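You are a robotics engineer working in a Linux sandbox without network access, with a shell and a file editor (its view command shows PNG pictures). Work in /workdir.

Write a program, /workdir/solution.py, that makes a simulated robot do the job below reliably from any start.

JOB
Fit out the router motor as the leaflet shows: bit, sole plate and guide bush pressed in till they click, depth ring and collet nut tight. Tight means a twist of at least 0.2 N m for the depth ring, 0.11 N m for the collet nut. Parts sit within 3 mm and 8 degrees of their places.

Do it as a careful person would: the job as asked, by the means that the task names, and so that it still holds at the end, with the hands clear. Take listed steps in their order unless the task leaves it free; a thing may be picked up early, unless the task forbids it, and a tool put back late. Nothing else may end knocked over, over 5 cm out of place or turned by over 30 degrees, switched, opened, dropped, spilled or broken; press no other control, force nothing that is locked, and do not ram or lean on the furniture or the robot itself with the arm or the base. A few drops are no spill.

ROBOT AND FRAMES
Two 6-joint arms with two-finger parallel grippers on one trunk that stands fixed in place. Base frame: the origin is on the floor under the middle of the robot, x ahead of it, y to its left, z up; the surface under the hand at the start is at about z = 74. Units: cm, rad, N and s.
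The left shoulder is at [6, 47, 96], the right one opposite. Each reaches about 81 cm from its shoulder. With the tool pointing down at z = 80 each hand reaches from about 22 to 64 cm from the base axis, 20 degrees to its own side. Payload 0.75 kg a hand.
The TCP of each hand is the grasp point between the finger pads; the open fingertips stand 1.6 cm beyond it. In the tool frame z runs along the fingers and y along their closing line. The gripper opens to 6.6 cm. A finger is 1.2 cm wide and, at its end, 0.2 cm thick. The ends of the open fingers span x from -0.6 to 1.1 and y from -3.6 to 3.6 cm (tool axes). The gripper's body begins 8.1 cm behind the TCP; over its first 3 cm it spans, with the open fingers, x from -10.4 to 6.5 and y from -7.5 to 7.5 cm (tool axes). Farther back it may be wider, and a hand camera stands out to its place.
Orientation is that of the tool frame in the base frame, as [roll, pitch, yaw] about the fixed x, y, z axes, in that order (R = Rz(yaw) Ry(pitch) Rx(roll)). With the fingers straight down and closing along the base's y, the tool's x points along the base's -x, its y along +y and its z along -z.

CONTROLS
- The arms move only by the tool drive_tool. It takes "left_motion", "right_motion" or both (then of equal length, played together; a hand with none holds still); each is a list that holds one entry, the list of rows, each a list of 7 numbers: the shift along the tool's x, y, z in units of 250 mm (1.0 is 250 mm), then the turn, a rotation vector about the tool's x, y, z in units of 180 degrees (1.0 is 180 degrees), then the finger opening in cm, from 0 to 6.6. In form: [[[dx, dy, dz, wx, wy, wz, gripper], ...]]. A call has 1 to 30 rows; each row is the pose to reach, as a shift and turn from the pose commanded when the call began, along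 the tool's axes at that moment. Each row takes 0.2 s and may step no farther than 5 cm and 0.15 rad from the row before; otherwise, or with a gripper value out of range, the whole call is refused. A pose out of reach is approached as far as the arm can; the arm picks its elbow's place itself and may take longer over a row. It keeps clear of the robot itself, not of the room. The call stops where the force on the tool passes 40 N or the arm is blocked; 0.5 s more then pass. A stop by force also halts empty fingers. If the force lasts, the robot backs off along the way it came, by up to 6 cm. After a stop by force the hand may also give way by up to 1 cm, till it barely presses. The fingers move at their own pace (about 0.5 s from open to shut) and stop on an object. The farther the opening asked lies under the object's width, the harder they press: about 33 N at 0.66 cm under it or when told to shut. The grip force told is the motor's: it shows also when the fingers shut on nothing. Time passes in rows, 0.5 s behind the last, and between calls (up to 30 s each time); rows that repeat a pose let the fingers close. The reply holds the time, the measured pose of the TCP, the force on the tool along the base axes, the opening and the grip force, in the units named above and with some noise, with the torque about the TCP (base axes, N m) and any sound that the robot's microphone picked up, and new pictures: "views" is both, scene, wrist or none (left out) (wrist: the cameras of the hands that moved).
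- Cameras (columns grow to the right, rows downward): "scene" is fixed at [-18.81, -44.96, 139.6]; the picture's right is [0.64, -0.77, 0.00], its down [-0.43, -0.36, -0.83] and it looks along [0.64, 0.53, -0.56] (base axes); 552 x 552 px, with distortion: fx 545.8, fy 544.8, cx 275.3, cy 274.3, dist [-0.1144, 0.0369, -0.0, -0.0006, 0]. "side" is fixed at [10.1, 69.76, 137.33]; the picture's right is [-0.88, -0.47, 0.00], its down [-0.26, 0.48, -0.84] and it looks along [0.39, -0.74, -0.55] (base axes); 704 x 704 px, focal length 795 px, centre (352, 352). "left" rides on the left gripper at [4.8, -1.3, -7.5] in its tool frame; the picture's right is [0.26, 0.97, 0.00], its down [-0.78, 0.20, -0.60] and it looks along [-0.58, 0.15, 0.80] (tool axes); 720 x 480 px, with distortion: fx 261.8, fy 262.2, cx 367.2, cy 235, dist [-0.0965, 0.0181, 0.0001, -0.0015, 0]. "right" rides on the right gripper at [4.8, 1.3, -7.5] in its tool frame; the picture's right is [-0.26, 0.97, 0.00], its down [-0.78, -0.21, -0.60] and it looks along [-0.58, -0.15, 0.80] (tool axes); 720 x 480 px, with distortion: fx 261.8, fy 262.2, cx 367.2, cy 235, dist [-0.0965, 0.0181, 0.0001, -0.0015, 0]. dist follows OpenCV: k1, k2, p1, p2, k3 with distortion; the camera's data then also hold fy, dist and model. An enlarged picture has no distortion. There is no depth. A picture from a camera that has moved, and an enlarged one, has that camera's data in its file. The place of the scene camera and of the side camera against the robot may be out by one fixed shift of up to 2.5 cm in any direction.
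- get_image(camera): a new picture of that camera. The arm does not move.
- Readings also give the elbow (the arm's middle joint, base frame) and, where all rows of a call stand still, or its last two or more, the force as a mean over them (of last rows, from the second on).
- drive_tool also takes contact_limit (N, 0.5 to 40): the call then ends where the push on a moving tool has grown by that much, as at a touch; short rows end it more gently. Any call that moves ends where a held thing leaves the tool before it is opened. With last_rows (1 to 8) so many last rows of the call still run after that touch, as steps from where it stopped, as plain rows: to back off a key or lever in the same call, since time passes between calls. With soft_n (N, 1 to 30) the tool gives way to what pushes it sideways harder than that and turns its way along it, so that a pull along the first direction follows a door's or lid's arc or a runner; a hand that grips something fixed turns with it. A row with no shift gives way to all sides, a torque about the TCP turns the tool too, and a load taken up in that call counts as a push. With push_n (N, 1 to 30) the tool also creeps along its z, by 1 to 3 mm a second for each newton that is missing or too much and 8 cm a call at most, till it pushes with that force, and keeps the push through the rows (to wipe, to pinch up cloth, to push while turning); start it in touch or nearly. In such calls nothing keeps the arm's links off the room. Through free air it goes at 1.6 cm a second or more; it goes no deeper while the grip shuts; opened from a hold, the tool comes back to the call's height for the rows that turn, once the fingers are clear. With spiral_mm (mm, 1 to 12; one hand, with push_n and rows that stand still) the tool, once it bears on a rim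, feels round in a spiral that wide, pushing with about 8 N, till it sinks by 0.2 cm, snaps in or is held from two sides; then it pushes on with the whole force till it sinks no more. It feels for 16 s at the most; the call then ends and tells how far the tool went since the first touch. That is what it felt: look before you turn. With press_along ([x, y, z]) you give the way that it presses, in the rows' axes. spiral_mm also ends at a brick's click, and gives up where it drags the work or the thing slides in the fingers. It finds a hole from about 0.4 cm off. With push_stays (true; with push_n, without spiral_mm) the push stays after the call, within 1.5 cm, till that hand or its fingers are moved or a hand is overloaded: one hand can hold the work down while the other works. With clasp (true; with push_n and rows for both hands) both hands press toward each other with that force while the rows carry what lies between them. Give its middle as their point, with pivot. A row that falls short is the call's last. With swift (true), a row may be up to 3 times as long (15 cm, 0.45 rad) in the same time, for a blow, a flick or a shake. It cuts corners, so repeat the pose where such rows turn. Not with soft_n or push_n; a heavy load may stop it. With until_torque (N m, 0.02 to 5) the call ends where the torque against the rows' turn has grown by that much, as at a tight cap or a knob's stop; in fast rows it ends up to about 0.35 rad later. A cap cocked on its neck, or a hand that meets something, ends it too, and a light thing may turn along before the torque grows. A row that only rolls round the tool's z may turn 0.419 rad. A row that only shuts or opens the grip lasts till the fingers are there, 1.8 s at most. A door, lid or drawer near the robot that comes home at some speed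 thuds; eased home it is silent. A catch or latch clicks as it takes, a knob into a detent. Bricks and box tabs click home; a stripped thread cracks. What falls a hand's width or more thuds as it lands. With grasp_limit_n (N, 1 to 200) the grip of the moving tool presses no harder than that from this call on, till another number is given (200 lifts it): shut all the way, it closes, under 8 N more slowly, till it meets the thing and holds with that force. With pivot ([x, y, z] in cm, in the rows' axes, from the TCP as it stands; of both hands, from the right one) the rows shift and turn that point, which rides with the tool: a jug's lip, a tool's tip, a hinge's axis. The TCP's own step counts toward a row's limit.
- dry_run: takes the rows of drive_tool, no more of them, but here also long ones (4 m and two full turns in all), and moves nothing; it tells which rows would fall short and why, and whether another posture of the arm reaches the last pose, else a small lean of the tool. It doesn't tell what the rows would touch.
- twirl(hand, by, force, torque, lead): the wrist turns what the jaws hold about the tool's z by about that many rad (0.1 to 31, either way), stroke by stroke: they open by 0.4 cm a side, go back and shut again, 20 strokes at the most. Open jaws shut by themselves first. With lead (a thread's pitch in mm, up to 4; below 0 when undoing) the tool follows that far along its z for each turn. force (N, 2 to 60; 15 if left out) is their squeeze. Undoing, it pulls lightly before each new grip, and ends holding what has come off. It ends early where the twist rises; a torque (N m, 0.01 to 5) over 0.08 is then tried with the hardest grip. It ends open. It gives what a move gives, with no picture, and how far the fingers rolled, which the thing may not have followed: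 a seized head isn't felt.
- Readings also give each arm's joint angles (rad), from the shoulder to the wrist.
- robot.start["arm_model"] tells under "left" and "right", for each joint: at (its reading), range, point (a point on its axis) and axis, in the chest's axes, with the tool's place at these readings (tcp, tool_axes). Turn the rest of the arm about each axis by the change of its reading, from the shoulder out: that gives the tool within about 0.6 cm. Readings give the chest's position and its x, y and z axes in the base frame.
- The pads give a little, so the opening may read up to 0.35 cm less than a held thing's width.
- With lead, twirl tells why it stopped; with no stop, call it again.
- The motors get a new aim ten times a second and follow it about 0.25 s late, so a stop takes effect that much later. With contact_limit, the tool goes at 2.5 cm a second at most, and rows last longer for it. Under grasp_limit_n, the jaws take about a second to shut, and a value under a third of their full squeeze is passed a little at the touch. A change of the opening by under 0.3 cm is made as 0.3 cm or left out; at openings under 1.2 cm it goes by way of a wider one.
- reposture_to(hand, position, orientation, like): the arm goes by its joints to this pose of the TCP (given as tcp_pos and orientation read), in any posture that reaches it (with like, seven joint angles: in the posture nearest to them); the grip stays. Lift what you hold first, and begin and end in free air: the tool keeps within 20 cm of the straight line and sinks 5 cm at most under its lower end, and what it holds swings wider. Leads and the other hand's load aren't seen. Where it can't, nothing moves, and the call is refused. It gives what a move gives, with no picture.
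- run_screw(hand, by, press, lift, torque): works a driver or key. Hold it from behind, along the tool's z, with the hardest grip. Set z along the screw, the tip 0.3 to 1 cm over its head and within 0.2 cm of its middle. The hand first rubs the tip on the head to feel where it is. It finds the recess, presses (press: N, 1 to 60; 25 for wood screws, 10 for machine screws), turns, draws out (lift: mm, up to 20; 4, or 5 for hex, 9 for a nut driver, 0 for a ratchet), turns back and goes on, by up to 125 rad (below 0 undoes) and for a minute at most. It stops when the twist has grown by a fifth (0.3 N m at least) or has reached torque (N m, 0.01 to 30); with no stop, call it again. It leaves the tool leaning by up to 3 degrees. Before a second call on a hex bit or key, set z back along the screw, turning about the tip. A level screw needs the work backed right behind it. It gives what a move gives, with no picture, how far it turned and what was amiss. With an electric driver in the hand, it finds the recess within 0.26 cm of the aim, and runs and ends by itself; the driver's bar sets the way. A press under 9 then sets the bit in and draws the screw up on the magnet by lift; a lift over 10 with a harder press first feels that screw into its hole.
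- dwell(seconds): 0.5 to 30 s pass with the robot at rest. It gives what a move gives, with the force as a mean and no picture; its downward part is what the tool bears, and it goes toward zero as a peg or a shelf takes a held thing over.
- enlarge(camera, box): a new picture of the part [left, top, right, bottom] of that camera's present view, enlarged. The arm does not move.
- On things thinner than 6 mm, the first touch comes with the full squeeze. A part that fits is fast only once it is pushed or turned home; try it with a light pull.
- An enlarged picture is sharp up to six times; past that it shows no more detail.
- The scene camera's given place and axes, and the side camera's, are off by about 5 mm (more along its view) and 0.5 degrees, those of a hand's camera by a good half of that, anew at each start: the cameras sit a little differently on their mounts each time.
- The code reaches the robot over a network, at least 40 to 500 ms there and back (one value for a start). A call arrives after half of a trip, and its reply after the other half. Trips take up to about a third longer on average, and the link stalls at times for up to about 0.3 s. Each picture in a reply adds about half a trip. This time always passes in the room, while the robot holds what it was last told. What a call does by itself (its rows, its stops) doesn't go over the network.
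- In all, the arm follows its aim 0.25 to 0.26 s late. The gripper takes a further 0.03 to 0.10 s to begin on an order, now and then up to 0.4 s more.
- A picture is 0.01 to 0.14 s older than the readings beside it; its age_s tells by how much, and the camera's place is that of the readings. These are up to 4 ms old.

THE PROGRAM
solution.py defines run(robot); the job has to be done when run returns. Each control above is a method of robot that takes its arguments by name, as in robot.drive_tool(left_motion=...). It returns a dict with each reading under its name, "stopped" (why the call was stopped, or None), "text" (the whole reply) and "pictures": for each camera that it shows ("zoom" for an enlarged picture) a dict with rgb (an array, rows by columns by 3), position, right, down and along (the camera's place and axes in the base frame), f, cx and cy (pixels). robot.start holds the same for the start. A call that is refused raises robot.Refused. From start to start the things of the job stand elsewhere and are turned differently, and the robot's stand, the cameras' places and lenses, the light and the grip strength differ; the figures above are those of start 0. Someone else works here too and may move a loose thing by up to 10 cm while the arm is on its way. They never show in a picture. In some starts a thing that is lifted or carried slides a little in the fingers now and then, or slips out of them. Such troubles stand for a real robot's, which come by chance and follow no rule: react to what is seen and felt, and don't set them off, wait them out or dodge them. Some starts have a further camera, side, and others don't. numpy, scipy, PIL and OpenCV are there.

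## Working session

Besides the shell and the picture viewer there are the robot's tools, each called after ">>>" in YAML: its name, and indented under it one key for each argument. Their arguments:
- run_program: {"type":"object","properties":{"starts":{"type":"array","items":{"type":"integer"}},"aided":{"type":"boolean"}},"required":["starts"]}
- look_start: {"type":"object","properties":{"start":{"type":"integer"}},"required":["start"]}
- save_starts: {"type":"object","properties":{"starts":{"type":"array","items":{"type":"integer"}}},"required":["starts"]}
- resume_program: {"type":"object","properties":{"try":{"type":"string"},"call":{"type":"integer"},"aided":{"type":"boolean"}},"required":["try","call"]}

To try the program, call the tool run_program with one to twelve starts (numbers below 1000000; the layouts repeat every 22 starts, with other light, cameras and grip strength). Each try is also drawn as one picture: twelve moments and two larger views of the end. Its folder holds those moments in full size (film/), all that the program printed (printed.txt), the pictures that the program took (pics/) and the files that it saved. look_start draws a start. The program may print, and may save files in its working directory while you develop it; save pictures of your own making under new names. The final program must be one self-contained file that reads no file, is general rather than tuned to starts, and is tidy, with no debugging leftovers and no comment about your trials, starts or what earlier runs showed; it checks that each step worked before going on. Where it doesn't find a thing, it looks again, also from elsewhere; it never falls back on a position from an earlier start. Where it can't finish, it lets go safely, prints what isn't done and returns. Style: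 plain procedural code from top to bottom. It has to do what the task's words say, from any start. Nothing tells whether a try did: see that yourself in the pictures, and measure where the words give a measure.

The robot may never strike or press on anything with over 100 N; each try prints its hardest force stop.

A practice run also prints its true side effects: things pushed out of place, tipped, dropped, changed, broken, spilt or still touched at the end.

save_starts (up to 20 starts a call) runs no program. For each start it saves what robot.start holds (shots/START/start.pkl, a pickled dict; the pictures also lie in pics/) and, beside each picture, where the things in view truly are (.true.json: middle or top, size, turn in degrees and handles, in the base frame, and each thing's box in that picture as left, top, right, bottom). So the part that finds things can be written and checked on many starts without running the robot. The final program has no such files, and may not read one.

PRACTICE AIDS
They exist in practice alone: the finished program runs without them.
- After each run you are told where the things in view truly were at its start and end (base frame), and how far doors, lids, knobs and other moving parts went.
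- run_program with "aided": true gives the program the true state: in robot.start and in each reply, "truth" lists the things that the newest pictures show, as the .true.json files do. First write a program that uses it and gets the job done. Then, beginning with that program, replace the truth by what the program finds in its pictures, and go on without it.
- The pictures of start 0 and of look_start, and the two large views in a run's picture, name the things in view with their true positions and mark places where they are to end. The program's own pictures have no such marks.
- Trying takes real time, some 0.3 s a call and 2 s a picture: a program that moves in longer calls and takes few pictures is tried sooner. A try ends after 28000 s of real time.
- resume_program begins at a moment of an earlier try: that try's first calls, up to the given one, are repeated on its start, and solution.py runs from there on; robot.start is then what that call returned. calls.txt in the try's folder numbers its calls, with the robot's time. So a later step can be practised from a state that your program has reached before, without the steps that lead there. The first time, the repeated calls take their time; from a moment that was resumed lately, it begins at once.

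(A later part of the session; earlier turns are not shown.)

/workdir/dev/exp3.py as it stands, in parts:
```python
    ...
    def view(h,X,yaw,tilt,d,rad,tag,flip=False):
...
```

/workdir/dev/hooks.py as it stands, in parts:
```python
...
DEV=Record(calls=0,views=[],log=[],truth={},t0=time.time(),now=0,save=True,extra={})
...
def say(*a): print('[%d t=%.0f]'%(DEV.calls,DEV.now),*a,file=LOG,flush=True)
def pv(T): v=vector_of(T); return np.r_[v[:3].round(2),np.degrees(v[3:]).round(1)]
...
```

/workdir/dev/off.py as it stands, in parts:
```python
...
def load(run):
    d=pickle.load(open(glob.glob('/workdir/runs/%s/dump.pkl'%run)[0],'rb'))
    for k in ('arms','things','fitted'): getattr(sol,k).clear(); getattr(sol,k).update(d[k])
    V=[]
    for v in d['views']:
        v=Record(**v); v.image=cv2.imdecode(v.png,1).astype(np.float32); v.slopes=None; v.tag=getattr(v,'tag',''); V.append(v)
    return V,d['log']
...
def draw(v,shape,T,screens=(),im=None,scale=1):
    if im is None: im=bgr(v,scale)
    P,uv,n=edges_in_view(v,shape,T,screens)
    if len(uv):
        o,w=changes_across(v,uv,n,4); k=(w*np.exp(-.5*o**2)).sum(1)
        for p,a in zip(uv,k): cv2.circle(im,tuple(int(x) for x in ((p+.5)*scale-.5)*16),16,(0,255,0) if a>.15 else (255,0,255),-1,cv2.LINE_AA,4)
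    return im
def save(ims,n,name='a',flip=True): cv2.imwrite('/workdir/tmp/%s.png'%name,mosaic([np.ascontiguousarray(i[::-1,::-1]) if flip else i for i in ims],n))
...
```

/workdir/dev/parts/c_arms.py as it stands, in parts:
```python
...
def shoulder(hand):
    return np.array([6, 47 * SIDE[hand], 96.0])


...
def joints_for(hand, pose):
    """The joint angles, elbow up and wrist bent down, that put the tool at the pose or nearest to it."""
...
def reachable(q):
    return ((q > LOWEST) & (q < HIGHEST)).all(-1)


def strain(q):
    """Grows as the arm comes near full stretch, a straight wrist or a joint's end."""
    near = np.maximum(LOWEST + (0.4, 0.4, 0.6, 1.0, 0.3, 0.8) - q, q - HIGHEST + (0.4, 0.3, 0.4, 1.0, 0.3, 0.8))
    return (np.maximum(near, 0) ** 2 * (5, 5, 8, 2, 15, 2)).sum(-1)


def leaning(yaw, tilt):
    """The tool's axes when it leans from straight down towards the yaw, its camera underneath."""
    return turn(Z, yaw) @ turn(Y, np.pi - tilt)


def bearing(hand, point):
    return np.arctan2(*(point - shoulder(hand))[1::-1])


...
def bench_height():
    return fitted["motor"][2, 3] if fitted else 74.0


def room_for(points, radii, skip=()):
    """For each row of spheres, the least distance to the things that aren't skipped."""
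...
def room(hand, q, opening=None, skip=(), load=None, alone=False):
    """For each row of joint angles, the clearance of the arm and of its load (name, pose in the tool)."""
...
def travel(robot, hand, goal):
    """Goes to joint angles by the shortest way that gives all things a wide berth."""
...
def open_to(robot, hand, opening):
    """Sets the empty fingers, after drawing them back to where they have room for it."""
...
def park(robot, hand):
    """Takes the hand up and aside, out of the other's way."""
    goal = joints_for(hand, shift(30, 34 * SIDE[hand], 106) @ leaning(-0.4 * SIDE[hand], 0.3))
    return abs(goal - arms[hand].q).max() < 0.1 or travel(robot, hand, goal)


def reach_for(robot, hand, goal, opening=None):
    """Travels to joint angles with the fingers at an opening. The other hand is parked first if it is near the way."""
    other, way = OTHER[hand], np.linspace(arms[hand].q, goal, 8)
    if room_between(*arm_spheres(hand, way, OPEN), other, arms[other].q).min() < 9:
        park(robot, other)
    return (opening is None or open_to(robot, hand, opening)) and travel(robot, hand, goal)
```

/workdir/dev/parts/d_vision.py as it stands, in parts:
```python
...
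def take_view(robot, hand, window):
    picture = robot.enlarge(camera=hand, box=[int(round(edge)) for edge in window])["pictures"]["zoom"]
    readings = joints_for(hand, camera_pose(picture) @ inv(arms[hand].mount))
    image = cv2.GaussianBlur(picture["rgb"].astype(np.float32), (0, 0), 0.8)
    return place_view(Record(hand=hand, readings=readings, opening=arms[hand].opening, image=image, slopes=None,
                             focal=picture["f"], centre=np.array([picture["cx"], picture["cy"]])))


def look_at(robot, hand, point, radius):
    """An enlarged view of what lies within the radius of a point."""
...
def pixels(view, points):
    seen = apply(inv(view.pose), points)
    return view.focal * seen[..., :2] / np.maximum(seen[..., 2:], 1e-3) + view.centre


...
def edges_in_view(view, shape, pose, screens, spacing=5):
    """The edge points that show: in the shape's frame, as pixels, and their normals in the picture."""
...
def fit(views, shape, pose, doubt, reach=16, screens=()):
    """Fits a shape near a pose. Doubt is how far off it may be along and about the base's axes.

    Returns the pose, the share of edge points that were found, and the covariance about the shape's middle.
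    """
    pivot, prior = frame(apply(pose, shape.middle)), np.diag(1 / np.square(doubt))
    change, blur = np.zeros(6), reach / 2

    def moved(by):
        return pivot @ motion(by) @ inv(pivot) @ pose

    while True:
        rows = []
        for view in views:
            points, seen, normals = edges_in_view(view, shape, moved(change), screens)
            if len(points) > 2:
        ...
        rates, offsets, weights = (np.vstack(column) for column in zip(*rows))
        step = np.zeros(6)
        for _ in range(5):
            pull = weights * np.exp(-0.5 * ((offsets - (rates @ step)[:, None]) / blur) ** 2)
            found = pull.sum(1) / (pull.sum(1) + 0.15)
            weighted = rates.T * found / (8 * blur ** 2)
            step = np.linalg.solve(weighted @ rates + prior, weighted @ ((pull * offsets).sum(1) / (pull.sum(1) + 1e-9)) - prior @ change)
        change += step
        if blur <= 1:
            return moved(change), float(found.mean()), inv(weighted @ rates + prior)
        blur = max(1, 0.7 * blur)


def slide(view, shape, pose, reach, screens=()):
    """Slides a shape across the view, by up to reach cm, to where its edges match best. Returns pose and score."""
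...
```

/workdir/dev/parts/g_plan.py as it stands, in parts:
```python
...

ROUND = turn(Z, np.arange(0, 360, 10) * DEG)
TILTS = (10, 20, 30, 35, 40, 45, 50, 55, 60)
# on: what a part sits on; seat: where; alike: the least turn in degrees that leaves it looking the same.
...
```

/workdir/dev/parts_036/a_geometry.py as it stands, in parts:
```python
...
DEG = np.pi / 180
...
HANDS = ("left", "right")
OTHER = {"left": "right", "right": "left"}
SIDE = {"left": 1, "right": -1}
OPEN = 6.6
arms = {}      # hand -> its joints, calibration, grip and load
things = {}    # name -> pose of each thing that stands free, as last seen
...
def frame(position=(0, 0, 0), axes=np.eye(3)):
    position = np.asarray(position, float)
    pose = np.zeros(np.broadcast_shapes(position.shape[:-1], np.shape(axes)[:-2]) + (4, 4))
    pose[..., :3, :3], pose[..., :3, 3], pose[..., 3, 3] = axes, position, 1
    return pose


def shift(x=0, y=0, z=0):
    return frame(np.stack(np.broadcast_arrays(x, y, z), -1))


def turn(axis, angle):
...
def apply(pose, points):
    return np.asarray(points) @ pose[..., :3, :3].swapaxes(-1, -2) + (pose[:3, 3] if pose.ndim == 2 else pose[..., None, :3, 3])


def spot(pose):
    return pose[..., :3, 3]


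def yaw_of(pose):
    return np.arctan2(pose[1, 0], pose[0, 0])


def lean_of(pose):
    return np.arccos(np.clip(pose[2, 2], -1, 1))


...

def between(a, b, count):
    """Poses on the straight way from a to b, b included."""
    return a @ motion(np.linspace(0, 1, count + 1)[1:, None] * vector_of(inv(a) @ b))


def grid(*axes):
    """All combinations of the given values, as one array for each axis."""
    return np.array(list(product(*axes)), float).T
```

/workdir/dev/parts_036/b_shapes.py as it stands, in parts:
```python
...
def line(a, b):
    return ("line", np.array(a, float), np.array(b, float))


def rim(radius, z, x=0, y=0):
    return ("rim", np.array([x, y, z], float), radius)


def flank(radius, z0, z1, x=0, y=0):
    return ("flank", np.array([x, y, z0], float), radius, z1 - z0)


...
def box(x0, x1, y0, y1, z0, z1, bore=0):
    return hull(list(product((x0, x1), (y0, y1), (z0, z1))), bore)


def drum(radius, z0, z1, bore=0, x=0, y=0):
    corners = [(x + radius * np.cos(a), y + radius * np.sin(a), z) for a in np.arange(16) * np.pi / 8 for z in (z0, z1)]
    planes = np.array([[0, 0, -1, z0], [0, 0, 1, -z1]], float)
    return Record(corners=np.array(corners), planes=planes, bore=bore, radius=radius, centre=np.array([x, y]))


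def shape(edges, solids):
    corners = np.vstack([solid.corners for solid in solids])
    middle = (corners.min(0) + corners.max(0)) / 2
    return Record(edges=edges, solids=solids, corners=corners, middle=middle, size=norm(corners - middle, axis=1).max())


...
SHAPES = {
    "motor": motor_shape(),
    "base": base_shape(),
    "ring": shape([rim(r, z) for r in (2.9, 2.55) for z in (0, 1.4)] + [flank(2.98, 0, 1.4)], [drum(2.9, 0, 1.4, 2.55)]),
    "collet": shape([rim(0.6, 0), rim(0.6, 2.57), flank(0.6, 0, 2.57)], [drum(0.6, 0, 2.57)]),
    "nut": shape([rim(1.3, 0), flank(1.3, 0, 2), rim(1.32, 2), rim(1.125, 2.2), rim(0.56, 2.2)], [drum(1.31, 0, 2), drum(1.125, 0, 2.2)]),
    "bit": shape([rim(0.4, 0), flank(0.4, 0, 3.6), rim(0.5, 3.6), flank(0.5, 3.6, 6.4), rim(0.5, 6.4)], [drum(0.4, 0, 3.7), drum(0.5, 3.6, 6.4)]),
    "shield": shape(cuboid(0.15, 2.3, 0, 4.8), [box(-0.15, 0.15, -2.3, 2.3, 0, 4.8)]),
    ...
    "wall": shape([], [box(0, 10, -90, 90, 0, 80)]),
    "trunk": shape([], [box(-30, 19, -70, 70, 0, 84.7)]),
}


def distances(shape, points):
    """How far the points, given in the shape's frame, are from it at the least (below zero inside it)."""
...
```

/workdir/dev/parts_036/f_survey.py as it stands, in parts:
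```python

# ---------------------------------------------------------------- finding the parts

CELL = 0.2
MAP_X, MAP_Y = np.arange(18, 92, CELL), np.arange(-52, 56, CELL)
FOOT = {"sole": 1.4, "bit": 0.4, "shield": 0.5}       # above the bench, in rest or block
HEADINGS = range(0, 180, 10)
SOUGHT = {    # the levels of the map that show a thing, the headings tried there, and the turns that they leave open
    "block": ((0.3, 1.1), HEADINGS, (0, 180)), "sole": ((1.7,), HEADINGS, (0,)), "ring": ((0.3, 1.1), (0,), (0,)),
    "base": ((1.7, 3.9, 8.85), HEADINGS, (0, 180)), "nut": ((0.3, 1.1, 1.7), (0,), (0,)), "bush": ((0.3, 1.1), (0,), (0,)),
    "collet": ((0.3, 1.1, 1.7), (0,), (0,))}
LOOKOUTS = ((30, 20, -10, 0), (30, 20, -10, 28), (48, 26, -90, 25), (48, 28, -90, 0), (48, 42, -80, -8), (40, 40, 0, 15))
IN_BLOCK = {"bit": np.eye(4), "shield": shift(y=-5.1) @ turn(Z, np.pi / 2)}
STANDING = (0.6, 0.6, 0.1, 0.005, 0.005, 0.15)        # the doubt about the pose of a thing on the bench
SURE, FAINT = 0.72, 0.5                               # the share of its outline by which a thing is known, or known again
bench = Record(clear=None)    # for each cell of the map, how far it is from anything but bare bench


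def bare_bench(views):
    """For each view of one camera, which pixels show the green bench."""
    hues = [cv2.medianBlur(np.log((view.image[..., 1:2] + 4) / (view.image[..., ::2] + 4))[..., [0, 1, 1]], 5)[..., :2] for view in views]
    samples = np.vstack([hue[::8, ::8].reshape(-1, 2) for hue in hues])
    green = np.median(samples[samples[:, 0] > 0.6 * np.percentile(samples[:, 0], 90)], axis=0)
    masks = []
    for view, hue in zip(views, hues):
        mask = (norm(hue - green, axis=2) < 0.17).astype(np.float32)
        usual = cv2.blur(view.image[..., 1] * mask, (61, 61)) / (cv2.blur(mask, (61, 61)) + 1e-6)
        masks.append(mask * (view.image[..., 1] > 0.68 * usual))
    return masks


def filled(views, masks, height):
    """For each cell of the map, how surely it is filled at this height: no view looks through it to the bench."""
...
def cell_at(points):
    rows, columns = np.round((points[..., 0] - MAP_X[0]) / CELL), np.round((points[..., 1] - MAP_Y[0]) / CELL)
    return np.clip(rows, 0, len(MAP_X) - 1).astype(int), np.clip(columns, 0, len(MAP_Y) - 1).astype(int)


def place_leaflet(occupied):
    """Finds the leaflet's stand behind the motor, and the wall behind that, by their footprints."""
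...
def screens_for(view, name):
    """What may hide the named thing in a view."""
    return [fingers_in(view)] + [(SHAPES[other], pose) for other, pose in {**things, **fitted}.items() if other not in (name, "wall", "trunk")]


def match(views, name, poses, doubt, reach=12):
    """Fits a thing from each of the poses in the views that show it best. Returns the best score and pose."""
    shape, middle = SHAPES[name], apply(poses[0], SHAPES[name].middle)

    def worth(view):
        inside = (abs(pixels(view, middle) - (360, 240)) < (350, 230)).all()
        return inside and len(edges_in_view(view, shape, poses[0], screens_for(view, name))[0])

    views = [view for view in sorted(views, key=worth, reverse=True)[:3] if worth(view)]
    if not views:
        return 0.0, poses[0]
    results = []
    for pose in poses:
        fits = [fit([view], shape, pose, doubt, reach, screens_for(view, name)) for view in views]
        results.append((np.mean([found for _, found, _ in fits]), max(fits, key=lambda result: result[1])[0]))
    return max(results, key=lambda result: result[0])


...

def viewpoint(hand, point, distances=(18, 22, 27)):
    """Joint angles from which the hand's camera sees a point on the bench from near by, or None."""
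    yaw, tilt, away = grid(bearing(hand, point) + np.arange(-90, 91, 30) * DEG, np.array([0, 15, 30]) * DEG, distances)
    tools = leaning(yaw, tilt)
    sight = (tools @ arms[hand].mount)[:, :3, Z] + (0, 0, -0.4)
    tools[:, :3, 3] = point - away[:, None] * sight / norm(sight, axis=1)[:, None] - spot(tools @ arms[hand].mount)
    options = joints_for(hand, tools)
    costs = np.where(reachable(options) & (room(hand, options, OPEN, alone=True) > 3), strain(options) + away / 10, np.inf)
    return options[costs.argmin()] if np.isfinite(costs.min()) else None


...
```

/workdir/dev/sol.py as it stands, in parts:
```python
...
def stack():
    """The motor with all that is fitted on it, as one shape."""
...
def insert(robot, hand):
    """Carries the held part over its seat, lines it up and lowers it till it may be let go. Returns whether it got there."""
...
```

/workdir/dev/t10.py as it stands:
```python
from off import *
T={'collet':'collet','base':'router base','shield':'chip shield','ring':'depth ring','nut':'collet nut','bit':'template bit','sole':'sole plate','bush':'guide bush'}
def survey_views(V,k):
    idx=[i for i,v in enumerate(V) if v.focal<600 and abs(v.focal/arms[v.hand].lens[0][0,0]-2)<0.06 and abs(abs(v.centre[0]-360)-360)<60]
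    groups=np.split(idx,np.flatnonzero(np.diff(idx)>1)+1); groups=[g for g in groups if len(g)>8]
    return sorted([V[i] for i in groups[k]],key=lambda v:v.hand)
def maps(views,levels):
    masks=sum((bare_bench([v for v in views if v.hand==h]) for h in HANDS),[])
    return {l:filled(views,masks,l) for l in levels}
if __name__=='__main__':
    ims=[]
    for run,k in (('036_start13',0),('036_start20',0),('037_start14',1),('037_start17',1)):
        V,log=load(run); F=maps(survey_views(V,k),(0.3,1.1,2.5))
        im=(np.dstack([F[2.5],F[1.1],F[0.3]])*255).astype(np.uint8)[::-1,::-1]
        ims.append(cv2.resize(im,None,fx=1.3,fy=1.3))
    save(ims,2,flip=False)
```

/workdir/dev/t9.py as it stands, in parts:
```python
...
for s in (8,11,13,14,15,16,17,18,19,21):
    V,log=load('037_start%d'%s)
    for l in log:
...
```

View /workdir/tmp/a.png

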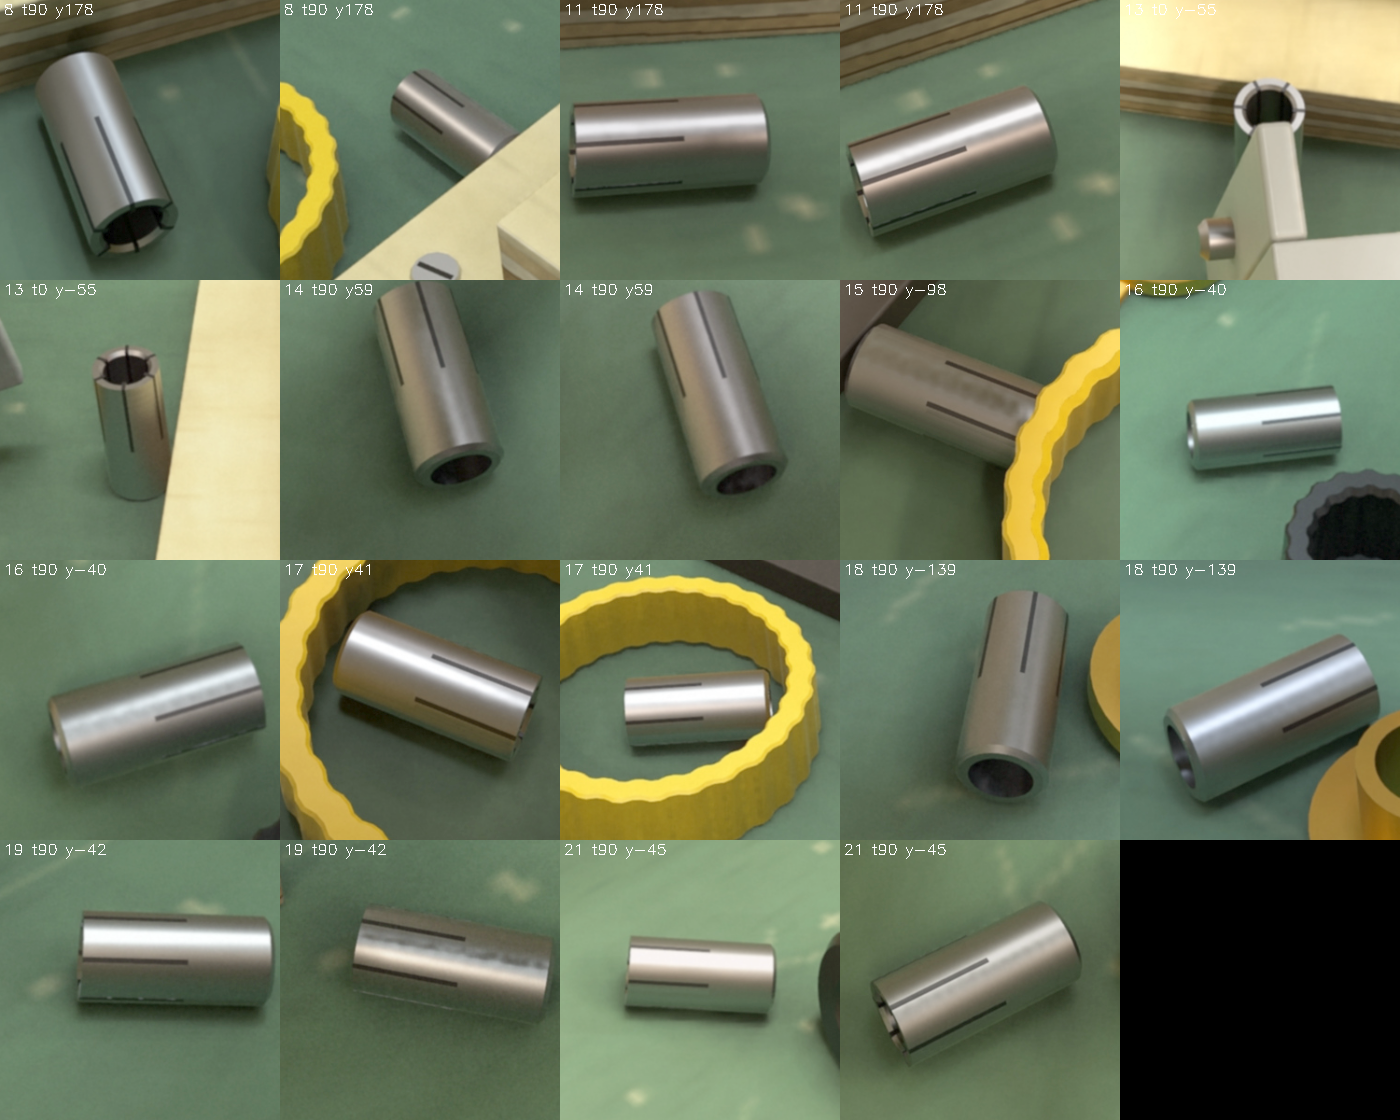

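```bash
cd /workdir/dev && python - <<'E'
from off import *
V,log=load('036_start13')
for v in V[12:44]: print(v.index,v.call,v.hand,round(v.focal),v.centre.round(),v.image.shape)
E
```

```text
12 28 right 452 [353. 459.] (482, 720, 3)
13 30 right 452 [353. 459.] (482, 720, 3)
14 32 right 386 [348. 396.] (482, 720, 3)
15 34 right 481 [358. 485.] (482, 720, 3)
16 36 right 459 [732. 468.] (482, 720, 3)
17 37 right 453 [ 13. 468.] (482, 720, 3)
18 39 right 459 [732. 468.] (482, 720, 3)
19 40 right 453 [ 13. 468.] (482, 720, 3)
20 42 right 459 [732. 468.] (482, 720, 3)
21 43 right 453 [ 13. 468.] (482, 720, 3)
22 45 right 459 [732. 468.] (482, 720, 3)
23 46 right 453 [ 13. 468.] (482, 720, 3)
24 48 right 459 [732. 468.] (482, 720, 3)
25 49 right 453 [ 13. 468.] (482, 720, 3)
26 51 right 459 [732. 468.] (482, 720, 3)
27 52 right 453 [ 13. 468.] (482, 720, 3)
28 55 left 459 [732. 468.] (482, 720, 3)
29 56 left 453 [ 13. 468.] (482, 720, 3)
30 58 left 459 [732. 468.] (482, 720, 3)
31 59 left 453 [ 13. 468.] (482, 720, 3)
32 61 left 459 [732. 468.] (482, 720, 3)
33 62 left 453 [ 13. 468.] (482, 720, 3)
34 64 left 459 [732. 468.] (482, 720, 3)
35 65 left 453 [ 13. 468.] (482, 720, 3)
36 67 left 459 [732. 468.] (482, 720, 3)
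37 68 left 453 [ 13. 468.] (482, 720, 3)
38 70 left 459 [732. 468.] (482, 720, 3)
39 71 left 453 [ 13. 468.] (482, 720, 3)
40 73 left 721 [356. 518.] (482, 720, 3)
41 75 left 809 [373. 481.] (482, 720, 3)
42 87 left 563 [350. 355.] (482, 720, 3)
43 90 left 672 [348. 428.] (482, 720, 3)
```

```bash
cd /workdir/dev && sed -i 's/idx=\[i for i,v in enumerate(V) if .*/idx=[i for i,v in enumerate(V) if v.focal<520 and abs(abs(v.centre[0]-360)-360)<45 and abs(v.centre[1]-475)<40]/' t10.py && python t10.py
```

```text
(no output)
```

View /workdir/tmp/a.png

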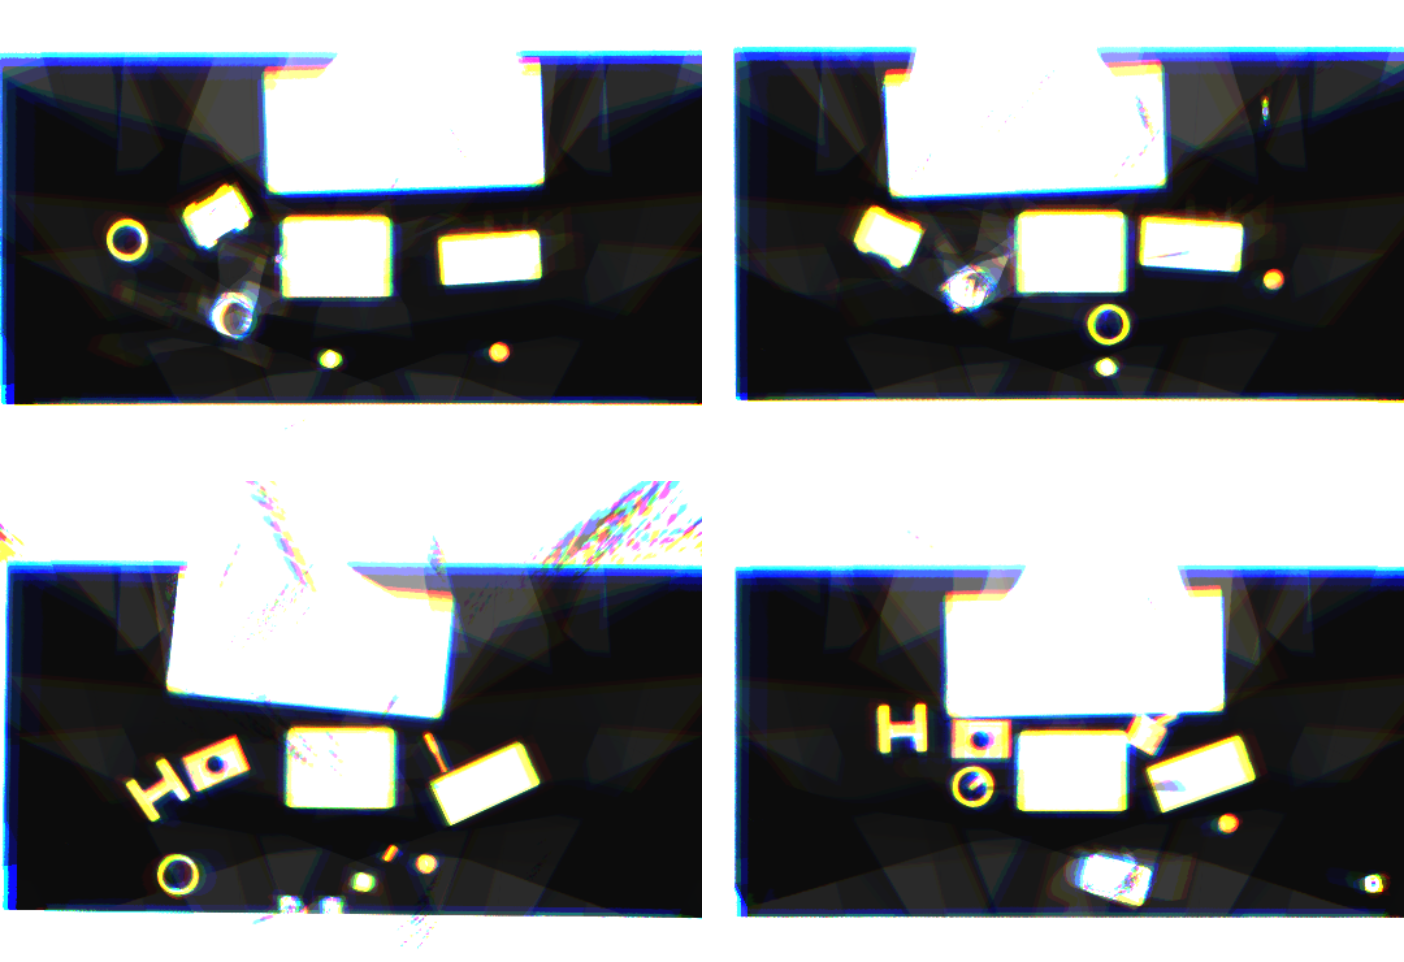

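```bash
cd /workdir/dev && python - <<'E'
def sub(f,a,b):
    s=open('parts/'+f).read(); assert s.count(a)==1,(f,a,s.count(a)); open('parts/'+f,'w').write(s.replace(a,b))
sub('b_shapes.py','''def shape(edges, solids):
''','''def shape(edges, solids, rough=0.015):
    """Rough is how far the true edges may stray from the given ones."""
''')
sub('b_shapes.py','''corners=corners, middle=middle, size=norm(corners - middle, axis=1).max())''','''rough=rough, corners=corners, middle=middle, size=norm(corners - middle, axis=1).max())''')
sub('b_shapes.py','''[drum(2.9, 0, 1.4, 2.55)]),
    "collet": shape([rim(0.6, 0), rim(0.6, 2.57), flank(0.6, 0, 2.57)], [drum(0.6, 0, 2.57)]),
    "nut": shape([rim(1.3, 0), flank(1.3, 0, 2), rim(1.32, 2), rim(1.125, 2.2), rim(0.56, 2.2)], [drum(1.31, 0, 2), drum(1.125, 0, 2.2)]),
''','''[drum(2.9, 0, 1.4, 2.55)], 0.04),
    "collet": shape([rim(0.6, 0), rim(0.6, 2.57), flank(0.6, 0, 2.57), rim(0.41, 0), rim(0.41, 2.57)], [drum(0.6, 0, 2.57)]),
    "nut": shape([rim(1.3, 0), rim(0.97, 0), flank(1.3, 0, 2), rim(1.32, 2), rim(1.125, 2.2), rim(0.56, 2.2)],
                 [drum(1.31, 0, 2), drum(1.125, 0, 2.2)], 0.025),
''')
sub('b_shapes.py','''    "trunk": shape([], [box(-30, 19, -70, 70, 0, 84.7)]),
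}
''','''    "trunk": shape([], [box(-30, 19, -70, 70, 0, 84.7)]),
}
SLITS = [line(*apply(turn(Z, k * np.pi / 3), [(0.6, y, 1.15), (0.6, y, 2.57)])) for k in range(6) for y in (-0.03, 0.03)]
SLIT_COLLET = shape(SHAPES["collet"].edges + SLITS, SHAPES["collet"].solids)    # tells its two ends apart
''')
sub('d_vision.py','''    change, blur = np.zeros(6), reach / 2
''','''    finest = max(1, *(shape.rough * view.focal / norm(spot(view.pose) - spot(pivot)) for view in views))
    change, blur = np.zeros(6), max(finest, reach / 2)
''')
sub('d_vision.py','''        if blur <= 1:''','''        if blur <= finest:''')
sub('d_vision.py','''blur = max(1, 0.7 * blur)''','''blur = max(finest, 0.7 * blur)''')
sub('a_geometry.py','''def between(a''','''def about(point, change):
    """The change of pose, given along the base's axes, as it acts about a point."""
    return frame(point) @ change @ frame(-np.asarray(point))


def between(a''')
s=open('parts/f_survey.py').read()
a=s.index('def bare_bench'); b=s.index('def match(')
c=s.index('def viewpoint'); 
new='''

# ---------------------------------------------------------------- finding the parts

def tipped(name, axis, degrees):
    """The pose of a thing that has tipped by an angle and lies on the bench at the origin."""
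    pose = turn(axis, degrees * DEG)
    return shift(*-apply(pose, SHAPES[name].middle)[:2], -apply(pose, SHAPES[name].corners)[:, 2].min()) @ pose


CELL = 0.2
MAP_X, MAP_Y = np.arange(18, 92, CELL), np.arange(-52, 56, CELL)
LEVELS = (0.2, 0.6, 1.1, 1.7, 2.4, 3.9, 8.85)
LOOKOUTS = ((30, 20, -10, 0), (30, 20, -10, 28), (48, 26, -90, 25), (48, 28, -90, 0), (48, 42, -80, -8), (40, 40, 0, 15))
ROUND = turn(Z, np.arange(0, 360, 10) * DEG)
TURNED = ("ring", "collet", "nut", "bit", "bush")    # the parts that look the same all round
LAID_OUT = {"block": np.eye(4), "sole": shift(z=1.4), **dict.fromkeys(("base", "ring", "nut", "bush", "collet"), np.eye(4))}
IN_BLOCK = {"bit": shift(z=0.4), "shield": shift(0, -5.1, 0.5) @ turn(Z, np.pi / 2)}
FALLEN = {name: [tipped(name, *tip) for tip in tips] for name, tips in {
    "block": [], "ring": [], "collet": [(Y, 90), (Y, 180)], "nut": [(Y, 90), (Y, 180)], "bit": [(Y, 88.5)],
    "base": [(Y, 90), (Y, -90), (X, 79.5), (X, -79.5)], "shield": [(Y, 90), (X, 90), (X, 0)],
    "sole": [(X, 0), (X, 90), (X, 180)], "bush": [(Y, 123), (Y, 180)]}.items()}
STANDING = (0.6, 0.6, 0.1, 0.005, 0.005, 0.15)    # the doubt about the pose of a thing that rests on the bench
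LEANING = (0.6, 0.6, 0.3, 0.1, 0.1, 0.15)         # and of one that may lean on something
SURE, FAINT = 0.72, 0.5                           # the share of its outline by which a thing is known, or known again
bench = Record(clear=None, ends=None, surveys=0)  # clear: for each cell of the map, how far it is from anything but bare bench


'''+s[a:b]+'''def match(views, name, poses, doubt, shape=None):
    """Fits a thing from each of the poses in the views that show it best. Returns the best score and pose."""
    shape, middle = shape or SHAPES[name], apply(poses[0], SHAPES[name].middle)

    def worth(view):
        inside = (abs(pixels(view, middle) - (360, 240)) < (350, 230)).all()
        return inside and len(edges_in_view(view, shape, poses[0], screens_for(view, name))[0])

    views, best = [view for view in sorted(views, key=worth, reverse=True)[:3] if worth(view)], (0.0, poses[0])
    for pose in poses if views else ():
        fits = [fit([view], shape, slide(view, shape, pose, 0.8, screens_for(view, name))[0], doubt, 12, screens_for(view, name)) for view in views]
        score = np.mean([found for _, found, _ in fits])
        if score > best[0]:
            best = score, settled(shape, max(fits, key=lambda result: result[1])[0], pose)
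    return best


def settled(shape, pose, guess):
    """Brings a fitted pose to the level of the guess, and to its posture unless it clearly leans."""
    change = pose @ inv(guess)
    if lean_of(change) < 0.1:
        pose = frame(apply(pose, shape.middle)) @ turn(Z, yaw_of(change)) @ frame(-apply(guess, shape.middle)) @ guess
    return shift(z=apply(guess, shape.corners)[:, 2].min() - apply(pose, shape.corners)[:, 2].min()) @ pose


def unexplained(fills, level):
    """A level of the map without the things that are known and without what lies off the bench."""
    known = np.zeros(fills[level].shape, np.uint8)
    for name, pose in {**things, **fitted}.items():
        corners = apply(pose, SHAPES[name].corners)
        if corners[:, 2].min() < bench_height() + level + 0.5 < corners[:, 2].max() + 0.6:
            outline = cv2.convexHull(np.stack(cell_at(corners)[::-1], 1).astype(np.int32))
            cv2.fillConvexPoly(known, outline, 1)
            cv2.polylines(known, [outline], True, 1, 15 if name in ("leaflet", "wall") else 5)
    return fills[level] * (1 - known) * bench.ends


def likely_places(fills, name, postures, count):
    """Where the map, level by level, looks most like the thing with free space round it. Returns the poses to try at each place."""
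    shape, left = SHAPES[name], {level: unexplained(fills, level) for level in LEVELS}
    span = np.arange(-int(shape.size / CELL) - 7, int(shape.size / CELL) + 8) * CELL
    cells = {level: np.stack(np.meshgrid(span, span, level, indexing="ij"), -1).reshape(-1, 3) for level in LEVELS}

    def likeness(pose):
        responses = []
        for level in LEVELS:
            away = distances(shape, apply(inv(pose), cells[level])).reshape(len(span), -1)
            inside, around = away < 0.05, (away > 0.3) & (away < 1.2)
            if inside.any():
                responses.append(cv2.filter2D(left[level], -1, inside / inside.sum() - around / around.sum()))
        return np.mean(responses, 0)

    turns = [ROUND[:1 if name in TURNED and abs(posture[2, 2]) > 0.99 else 18] for posture in postures]
    responses = [np.array([likeness(pose) for pose in ways @ posture]) for ways, posture in zip(turns, postures)]
    best, reach, places = np.max([response.max(0) for response in responses], 0), int(shape.size / 2 / CELL) + 3, []
    for _ in range(count):
        row, column = np.unravel_index(best.argmax(), best.shape)
        cv2.circle(best, (int(column), int(row)), 2 * reach, -9, -1)
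        top, side, poses = max(row - reach, 0), max(column - reach, 0), []
        for response, ways, posture in zip(responses, turns, postures):
            near = response[:, top:row + reach, side:column + reach]
            way, down, across = np.unravel_index(near.argmax(), near.shape)
            place = shift(MAP_X[top + down], MAP_Y[side + across], bench_height()) @ ways[way]
            poses += list(place @ ROUND[:1 if len(ways) == 1 else 36:9 if name == "shield" else 18] @ posture)
        places.append(poses)
    return places


def map_bench(views):
    """Maps the bench from views of both cameras. Returns how surely each cell is filled, level by level."""
    views = sorted(views, key=lambda view: view.hand)
    masks = sum((bare_bench([view for view in views if view.hand == hand]) for hand in HANDS), [])
    fills = {level: filled(views, masks, level) for level in LEVELS}
    bare = (np.minimum(fills[0.2], fills[1.1]) < 0.6).astype(np.uint8)
    bench.clear = cv2.distanceTransform(bare, cv2.DIST_L2, 3) * CELL
    patch = max(cv2.findContours(bare, cv2.RETR_EXTERNAL, cv2.CHAIN_APPROX_SIMPLE)[0], key=cv2.contourArea)
    bench.ends = cv2.erode(cv2.fillConvexPoly(0 * bare, cv2.convexHull(patch), 1), np.ones((9, 9)))
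    place_leaflet(fills[0.2] > 0.7)
    return fills


def viewpoints(hand, point):
    """Joint angles from which the hand's camera sees a point from near by: up to two, from different sides."""
    yaw, tilt, away = grid(bearing(hand, point) + np.arange(-120, 121, 20) * DEG, np.array([0, 15, 30]) * DEG, (16, 19, 23, 28))
    tools = leaning(yaw, tilt)
    sight = (tools @ arms[hand].mount)[:, :3, Z] + (0, 0, -0.4)
    sight *= (away / norm(sight, axis=1))[:, None]
    tools[:, :3, 3] = point - sight - spot(tools @ arms[hand].mount)
    options, chosen = joints_for(hand, tools), []
    hidden_by = room_for(point - np.linspace(2.5 / away, 1, 15).T[..., None] * sight[:, None], 0.0) < 1
    costs = np.where(reachable(options) & (room(hand, options, OPEN, alone=True) > 3), strain(options) + away / 6 + 5 * hidden_by, np.inf)
    while len(chosen) < 2 and np.isfinite(costs.min()):
        chosen.append(options[costs.argmin()])
        costs[abs(yaw - yaw[costs.argmin()]) < 70 * DEG] = np.inf
    return chosen


def inspect(robot, name, poses):
    """Goes for a close look at a thing that may lie in one of the poses. Returns the score and its pose."""
    middle, views = apply(poses[0], SHAPES[name].middle), []
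    for hand in sorted(HANDS, key=lambda hand: norm(middle - shoulder(hand))):
        for q in viewpoints(hand, middle):
            if len(views) < 2 and reach_for(robot, hand, q, OPEN):
                views.append(look_at(robot, hand, middle, SHAPES[name].size + 1.5))
    DEV.log.append(dict(kind='inspect', name=name, poses=poses, views=[v.index for v in views], things=dict(things)))  #DEV
    return recognise(views, name, poses)


def recognise(views, name, poses):
    """The score and pose of a thing in close views, as it rests or, if that fits clearly better, as it leans."""
    score, pose = match(views, name, poses, STANDING)
    if name == "collet":
        ends = np.array([pose, pose @ about(SHAPES[name].middle, turn(X, np.pi))])
        return score, ends[np.argmax([match(views, name, end @ ROUND[:6], STANDING, SLIT_COLLET)[0] for end in ends])]
    leaning_score, leaning_pose = match(views, name, poses, LEANING)
    return (leaning_score, leaning_pose) if leaning_score > score + 0.06 else (score, pose)


def survey(robot, wanted, lost=None):
    """Looks the bench over from above and notes where the wanted things are. The lost one may have fallen."""
    views, aside = [], (0, 1, -1)[bench.surveys % 3]
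    bench.surveys += 1
    for hand in HANDS[::-1]:
        park(robot, OTHER[hand])
        open_to(robot, hand, OPEN)
        for x, y, yaw, tilt in LOOKOUTS:
            q = joints_for(hand, shift(x + 2 * aside, (y + 4 * aside) * SIDE[hand], 106) @ leaning((yaw + 15 * aside) * DEG * SIDE[hand], tilt * DEG))
            if reachable(q) and travel(robot, hand, q):
                views += [take_view(robot, hand, window) for window in ((0, 0, 360, 240), (360, 0, 720, 240))]
    for name in wanted:
        things.pop(name, None)
    fills = map_bench(views)
    for name in [name for name in LAID_OUT if name in wanted and name != lost]:
        for poses in likely_places(fills, name, [LAID_OUT[name]], 3):
            score, pose = match(views, name, poses, STANDING)
            if score > SURE:
                things[name] = pose
                break
    for name in sorted(wanted, key=lambda name: (name in IN_BLOCK, name == lost)):
        if name in IN_BLOCK and name != lost and "block" in things:
            things[name] = things["block"] @ IN_BLOCK[name]
        elif name not in things:
            search(robot, name, views, fills)
    if "sole" in things and abs(things["sole"][2, 3] - bench_height() - LAID_OUT["sole"][2, 3]) < 0.1:
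        things["rest"] = things["sole"] @ inv(LAID_OUT["sole"])


def search(robot, name, views, fills):
    """Looks closely at the likeliest places of a thing, in whatever way it may lie there, till it is found."""
    places = likely_places(fills, name, ([LAID_OUT[name]] if name in LAID_OUT else []) + FALLEN[name], 5)
    if name in IN_BLOCK and "block" in things:
        places.insert(0, [things["block"] @ IN_BLOCK[name]])
    ranks = [0.04 * order - match(views, name, poses, STANDING)[0] for order, poses in enumerate(places)]
    for order in np.argsort(ranks)[:4]:
        score, pose = inspect(robot, name, places[order])
        say('inspect', name, order, np.round(ranks, 2), '%.2f' % score, pv(pose))  #DEV
        if score > SURE - 0.05:
            things[name] = pose
            return
'''
open('parts/f_survey.py','w').write(new)
sub('g_plan.py','''ROUND = turn(Z, np.arange(0, 360, 10) * DEG)
''','')
E
python build.py
cat > t11.py <<'E'
# offline: recognise dropped parts
from t10 import *
import time
def cases(s):
    V,log=load('037_start%d'%s); tr=[l for l in log if l['kind']=='truth'][0]['truth']
    views=survey_views(V,1); first=[l for l in log if l['kind']=='survey'][0]['things']
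    things.clear(); things['trunk']=np.eye(4); things['rest']=first['rest']; fills=map_bench(views)
    sc,things['block']=match(views,'block',likely_places(fills,'block',[np.eye(4)],1)[0],STANDING)
    return V,log,tr,views,fills
if __name__=='__main__':
  names=sys.argv[1].split(','); ims=[]
  for s in (8,11,13,14,15,16,17,18,19,21):
    V,log,tr,views,fills=cases(s)
    for name in names:
        t=tr[T[name]]; c=np.array(t['centre']); t0=time.time()
        close=[V[l['view']] for l in log if l['kind']=='close' and l['name']==name]
        if not close: continue
        places=likely_places(fills,name,([LAID_OUT[name]] if name in LAID_OUT else [])+FALLEN[name],10)
        d=[min(norm(apply(p,SHAPES[name].middle)[:2]-c[:2]) for p in P) for P in places]; k=int(np.argmin(d))
        far=[match(views,name,P,STANDING)[0] for P in places[:3]+[places[k]]]
        each=[match(close,name,[p],STANDING)[0] for p in places[k]]
        sc,pose=recognise(close,name,places[k])
        print(s,name,'true z %.1f tilt %d | rank %d d %.1f far'%(c[2],t['tilt'],k,d[k]),np.round(far,2),'each',np.round(each,2),'=> %.2f tilt %.0f err'%(sc,np.degrees(lean_of(pose))),(apply(pose,SHAPES[name].middle)-c).round(1),'%.0fs'%(time.time()-t0),flush=True)
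        v=close[0]; p=slide(v,SHAPES[name],pose,0.6)[0]; p=fit([v],SHAPES[name],p,STANDING,12)[0]
        im=draw(v,SLIT_COLLET if 0 else SHAPES[name],p); top=pixels(v,apply(p,SHAPES[name].middle*2)); cv2.circle(im,tuple(top.astype(int).tolist()),7,(0,0,255),-1)
        im=cv2.resize(im[30:450,150:570][::-1,::-1].copy(),(280,280),interpolation=cv2.INTER_AREA); cv2.putText(im,'%d %.2f'%(s,sc),(3,14),0,0.5,(255,255,255)); ims.append(im)
  save(ims,5,sys.argv[2] if sys.argv[2:] else 'a',flip=False)
E
(python t11.py collet a > ../tmp/a.txt 2>&1 &  python t11.py nut b > ../tmp/b.txt 2>&1; wait); cat ../tmp/a.txt ../tmp/b.txt; python -c "
import cv2,numpy as np;cv2.imwrite('/workdir/tmp/a.png',np.vstack([cv2.imread('/workdir/tmp/%s.png'%k) for k in 'ab']))"
```

```text
8 collet true z 74.6 tilt 90 | rank 0 d 0.5 far [0.75 0.55 0.63 0.75] each [0.39 0.65 0.65 0.38] => 0.65 tilt 90 err [ 0.4 -0.2 -0.2] 2s
11 collet true z 74.6 tilt 90 | rank 0 d 0.4 far [0.7  0.74 0.48 0.7 ] each [0.33 0.56 0.56 0.34] => 0.56 tilt 90 err [ 0.1  0.4 -0.2] 2s
13 collet true z 75.3 tilt 0 | rank 7 d 5.9 far [0.69 0.63 0.54 0.52] each [0.29 0.25 0.25 0.31] => 0.31 tilt 0 err [ 2.5  6.2 -0.2] 1s
14 collet true z 74.6 tilt 90 | rank 0 d 0.5 far [0.81 0.65 0.15 0.81] each [0.38 0.68 0.68 0.39] => 0.68 tilt 90 err [ 0.2 -0.5 -0.2] 2s
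15 collet true z 74.6 tilt 90 | rank 8 d 5.3 far [0.64 0.58 0.66 0.59] each [0. 0. 0. 0.] => 0.00 tilt 0 err [-5.3 -1.4  0.6] 1s
16 collet true z 74.6 tilt 90 | rank 8 d 8.0 far [0.6  0.75 0.45 0.53] each [0.37 0.33 0.33 0.38] => 0.38 tilt 180 err [2.2 8.4 0.7] 1s
17 collet true z 74.6 tilt 90 | rank 4 d 0.9 far [0.68 0.62 0.52 0.74] each [0.34 0.46 0.46 0.35] => 0.46 tilt 90 err [-0.3 -0.2 -0.2] 2s
18 collet true z 74.6 tilt 90 | rank 1 d 0.6 far [0.66 0.77 0.64 0.77] each [0.37 0.67 0.67 0.36] => 0.67 tilt 90 err [-0.5 -0.3 -0. ] 2s
19 collet true z 74.6 tilt 90 | rank 1 d 0.4 far [0.52 0.72 0.65 0.72] each [0.34 0.59 0.59 0.34] => 0.59 tilt 90 err [-0.1 -0.5 -0.2] 2s
21 collet true z 74.6 tilt 90 | rank 2 d 0.1 far [0.71 0.71 0.74 0.74] each [0.3  0.62 0.62 0.3 ] => 0.62 tilt 90 err [-0.   0.1 -0.1] 2s
11 nut true z 75.1 tilt 180 | rank 0 d 0.4 far [0.82 0.6  0.37 0.82] each [0.56 0.48 0.46 0.68] => 0.68 tilt 180 err [ 0.   0.5 -0.2] 2s
13 nut true z 75.1 tilt 180 | rank 0 d 0.2 far [0.85 0.63 0.49 0.85] each [0.62 0.48 0.46 0.75] => 0.75 tilt 180 err [-0.2  0.  -0.2] 2s
14 nut true z 75.3 tilt 90 | rank 1 d 0.4 far [0.46 0.6  0.54 0.6 ] each [0.43 0.5  0.47 0.42] => 0.58 tilt 81 err [ 0.5 -0.3 -0.1] 2s
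15 nut true z 75.1 tilt 0 | rank 0 d 0.4 far [0.79 0.54 0.47 0.79] each [0.76 0.49 0.48 0.6 ] => 0.76 tilt 0 err [ 0.4 -0.4 -0.1] 2s
16 nut true z 75.1 tilt 180 | rank 0 d 0.4 far [0.8  0.58 0.32 0.8 ] each [0.55 0.43 0.42 0.65] => 0.65 tilt 180 err [-0.3  0.2  0. ] 2s
17 nut true z 75.1 tilt 180 | rank 0 d 0.4 far [0.84 0.63 0.39 0.84] each [0.58 0.44 0.49 0.72] => 0.72 tilt 180 err [-0.3 -0.1 -0.2] 1s
18 nut true z 75.1 tilt 0 | rank 0 d 0.5 far [0.81 0.61 0.46 0.81] each [0.8  0.38 0.41 0.63] => 0.80 tilt 0 err [-0.3 -0.  -0. ] 2s
19 nut true z 75.1 tilt 0 | rank 0 d 0.4 far [0.79 0.58 0.46 0.79] each [0.8  0.44 0.46 0.65] => 0.80 tilt 0 err [ 0.1 -0.3 -0.2] 2s
21 nut true z 75.3 tilt 90 | rank 0 d 0.3 far [0.81 0.61 0.53 0.81] each [0.46 0.68 0.5  0.44] => 0.68 tilt 90 err [-0.1  0.2 -0.1] 2s
```

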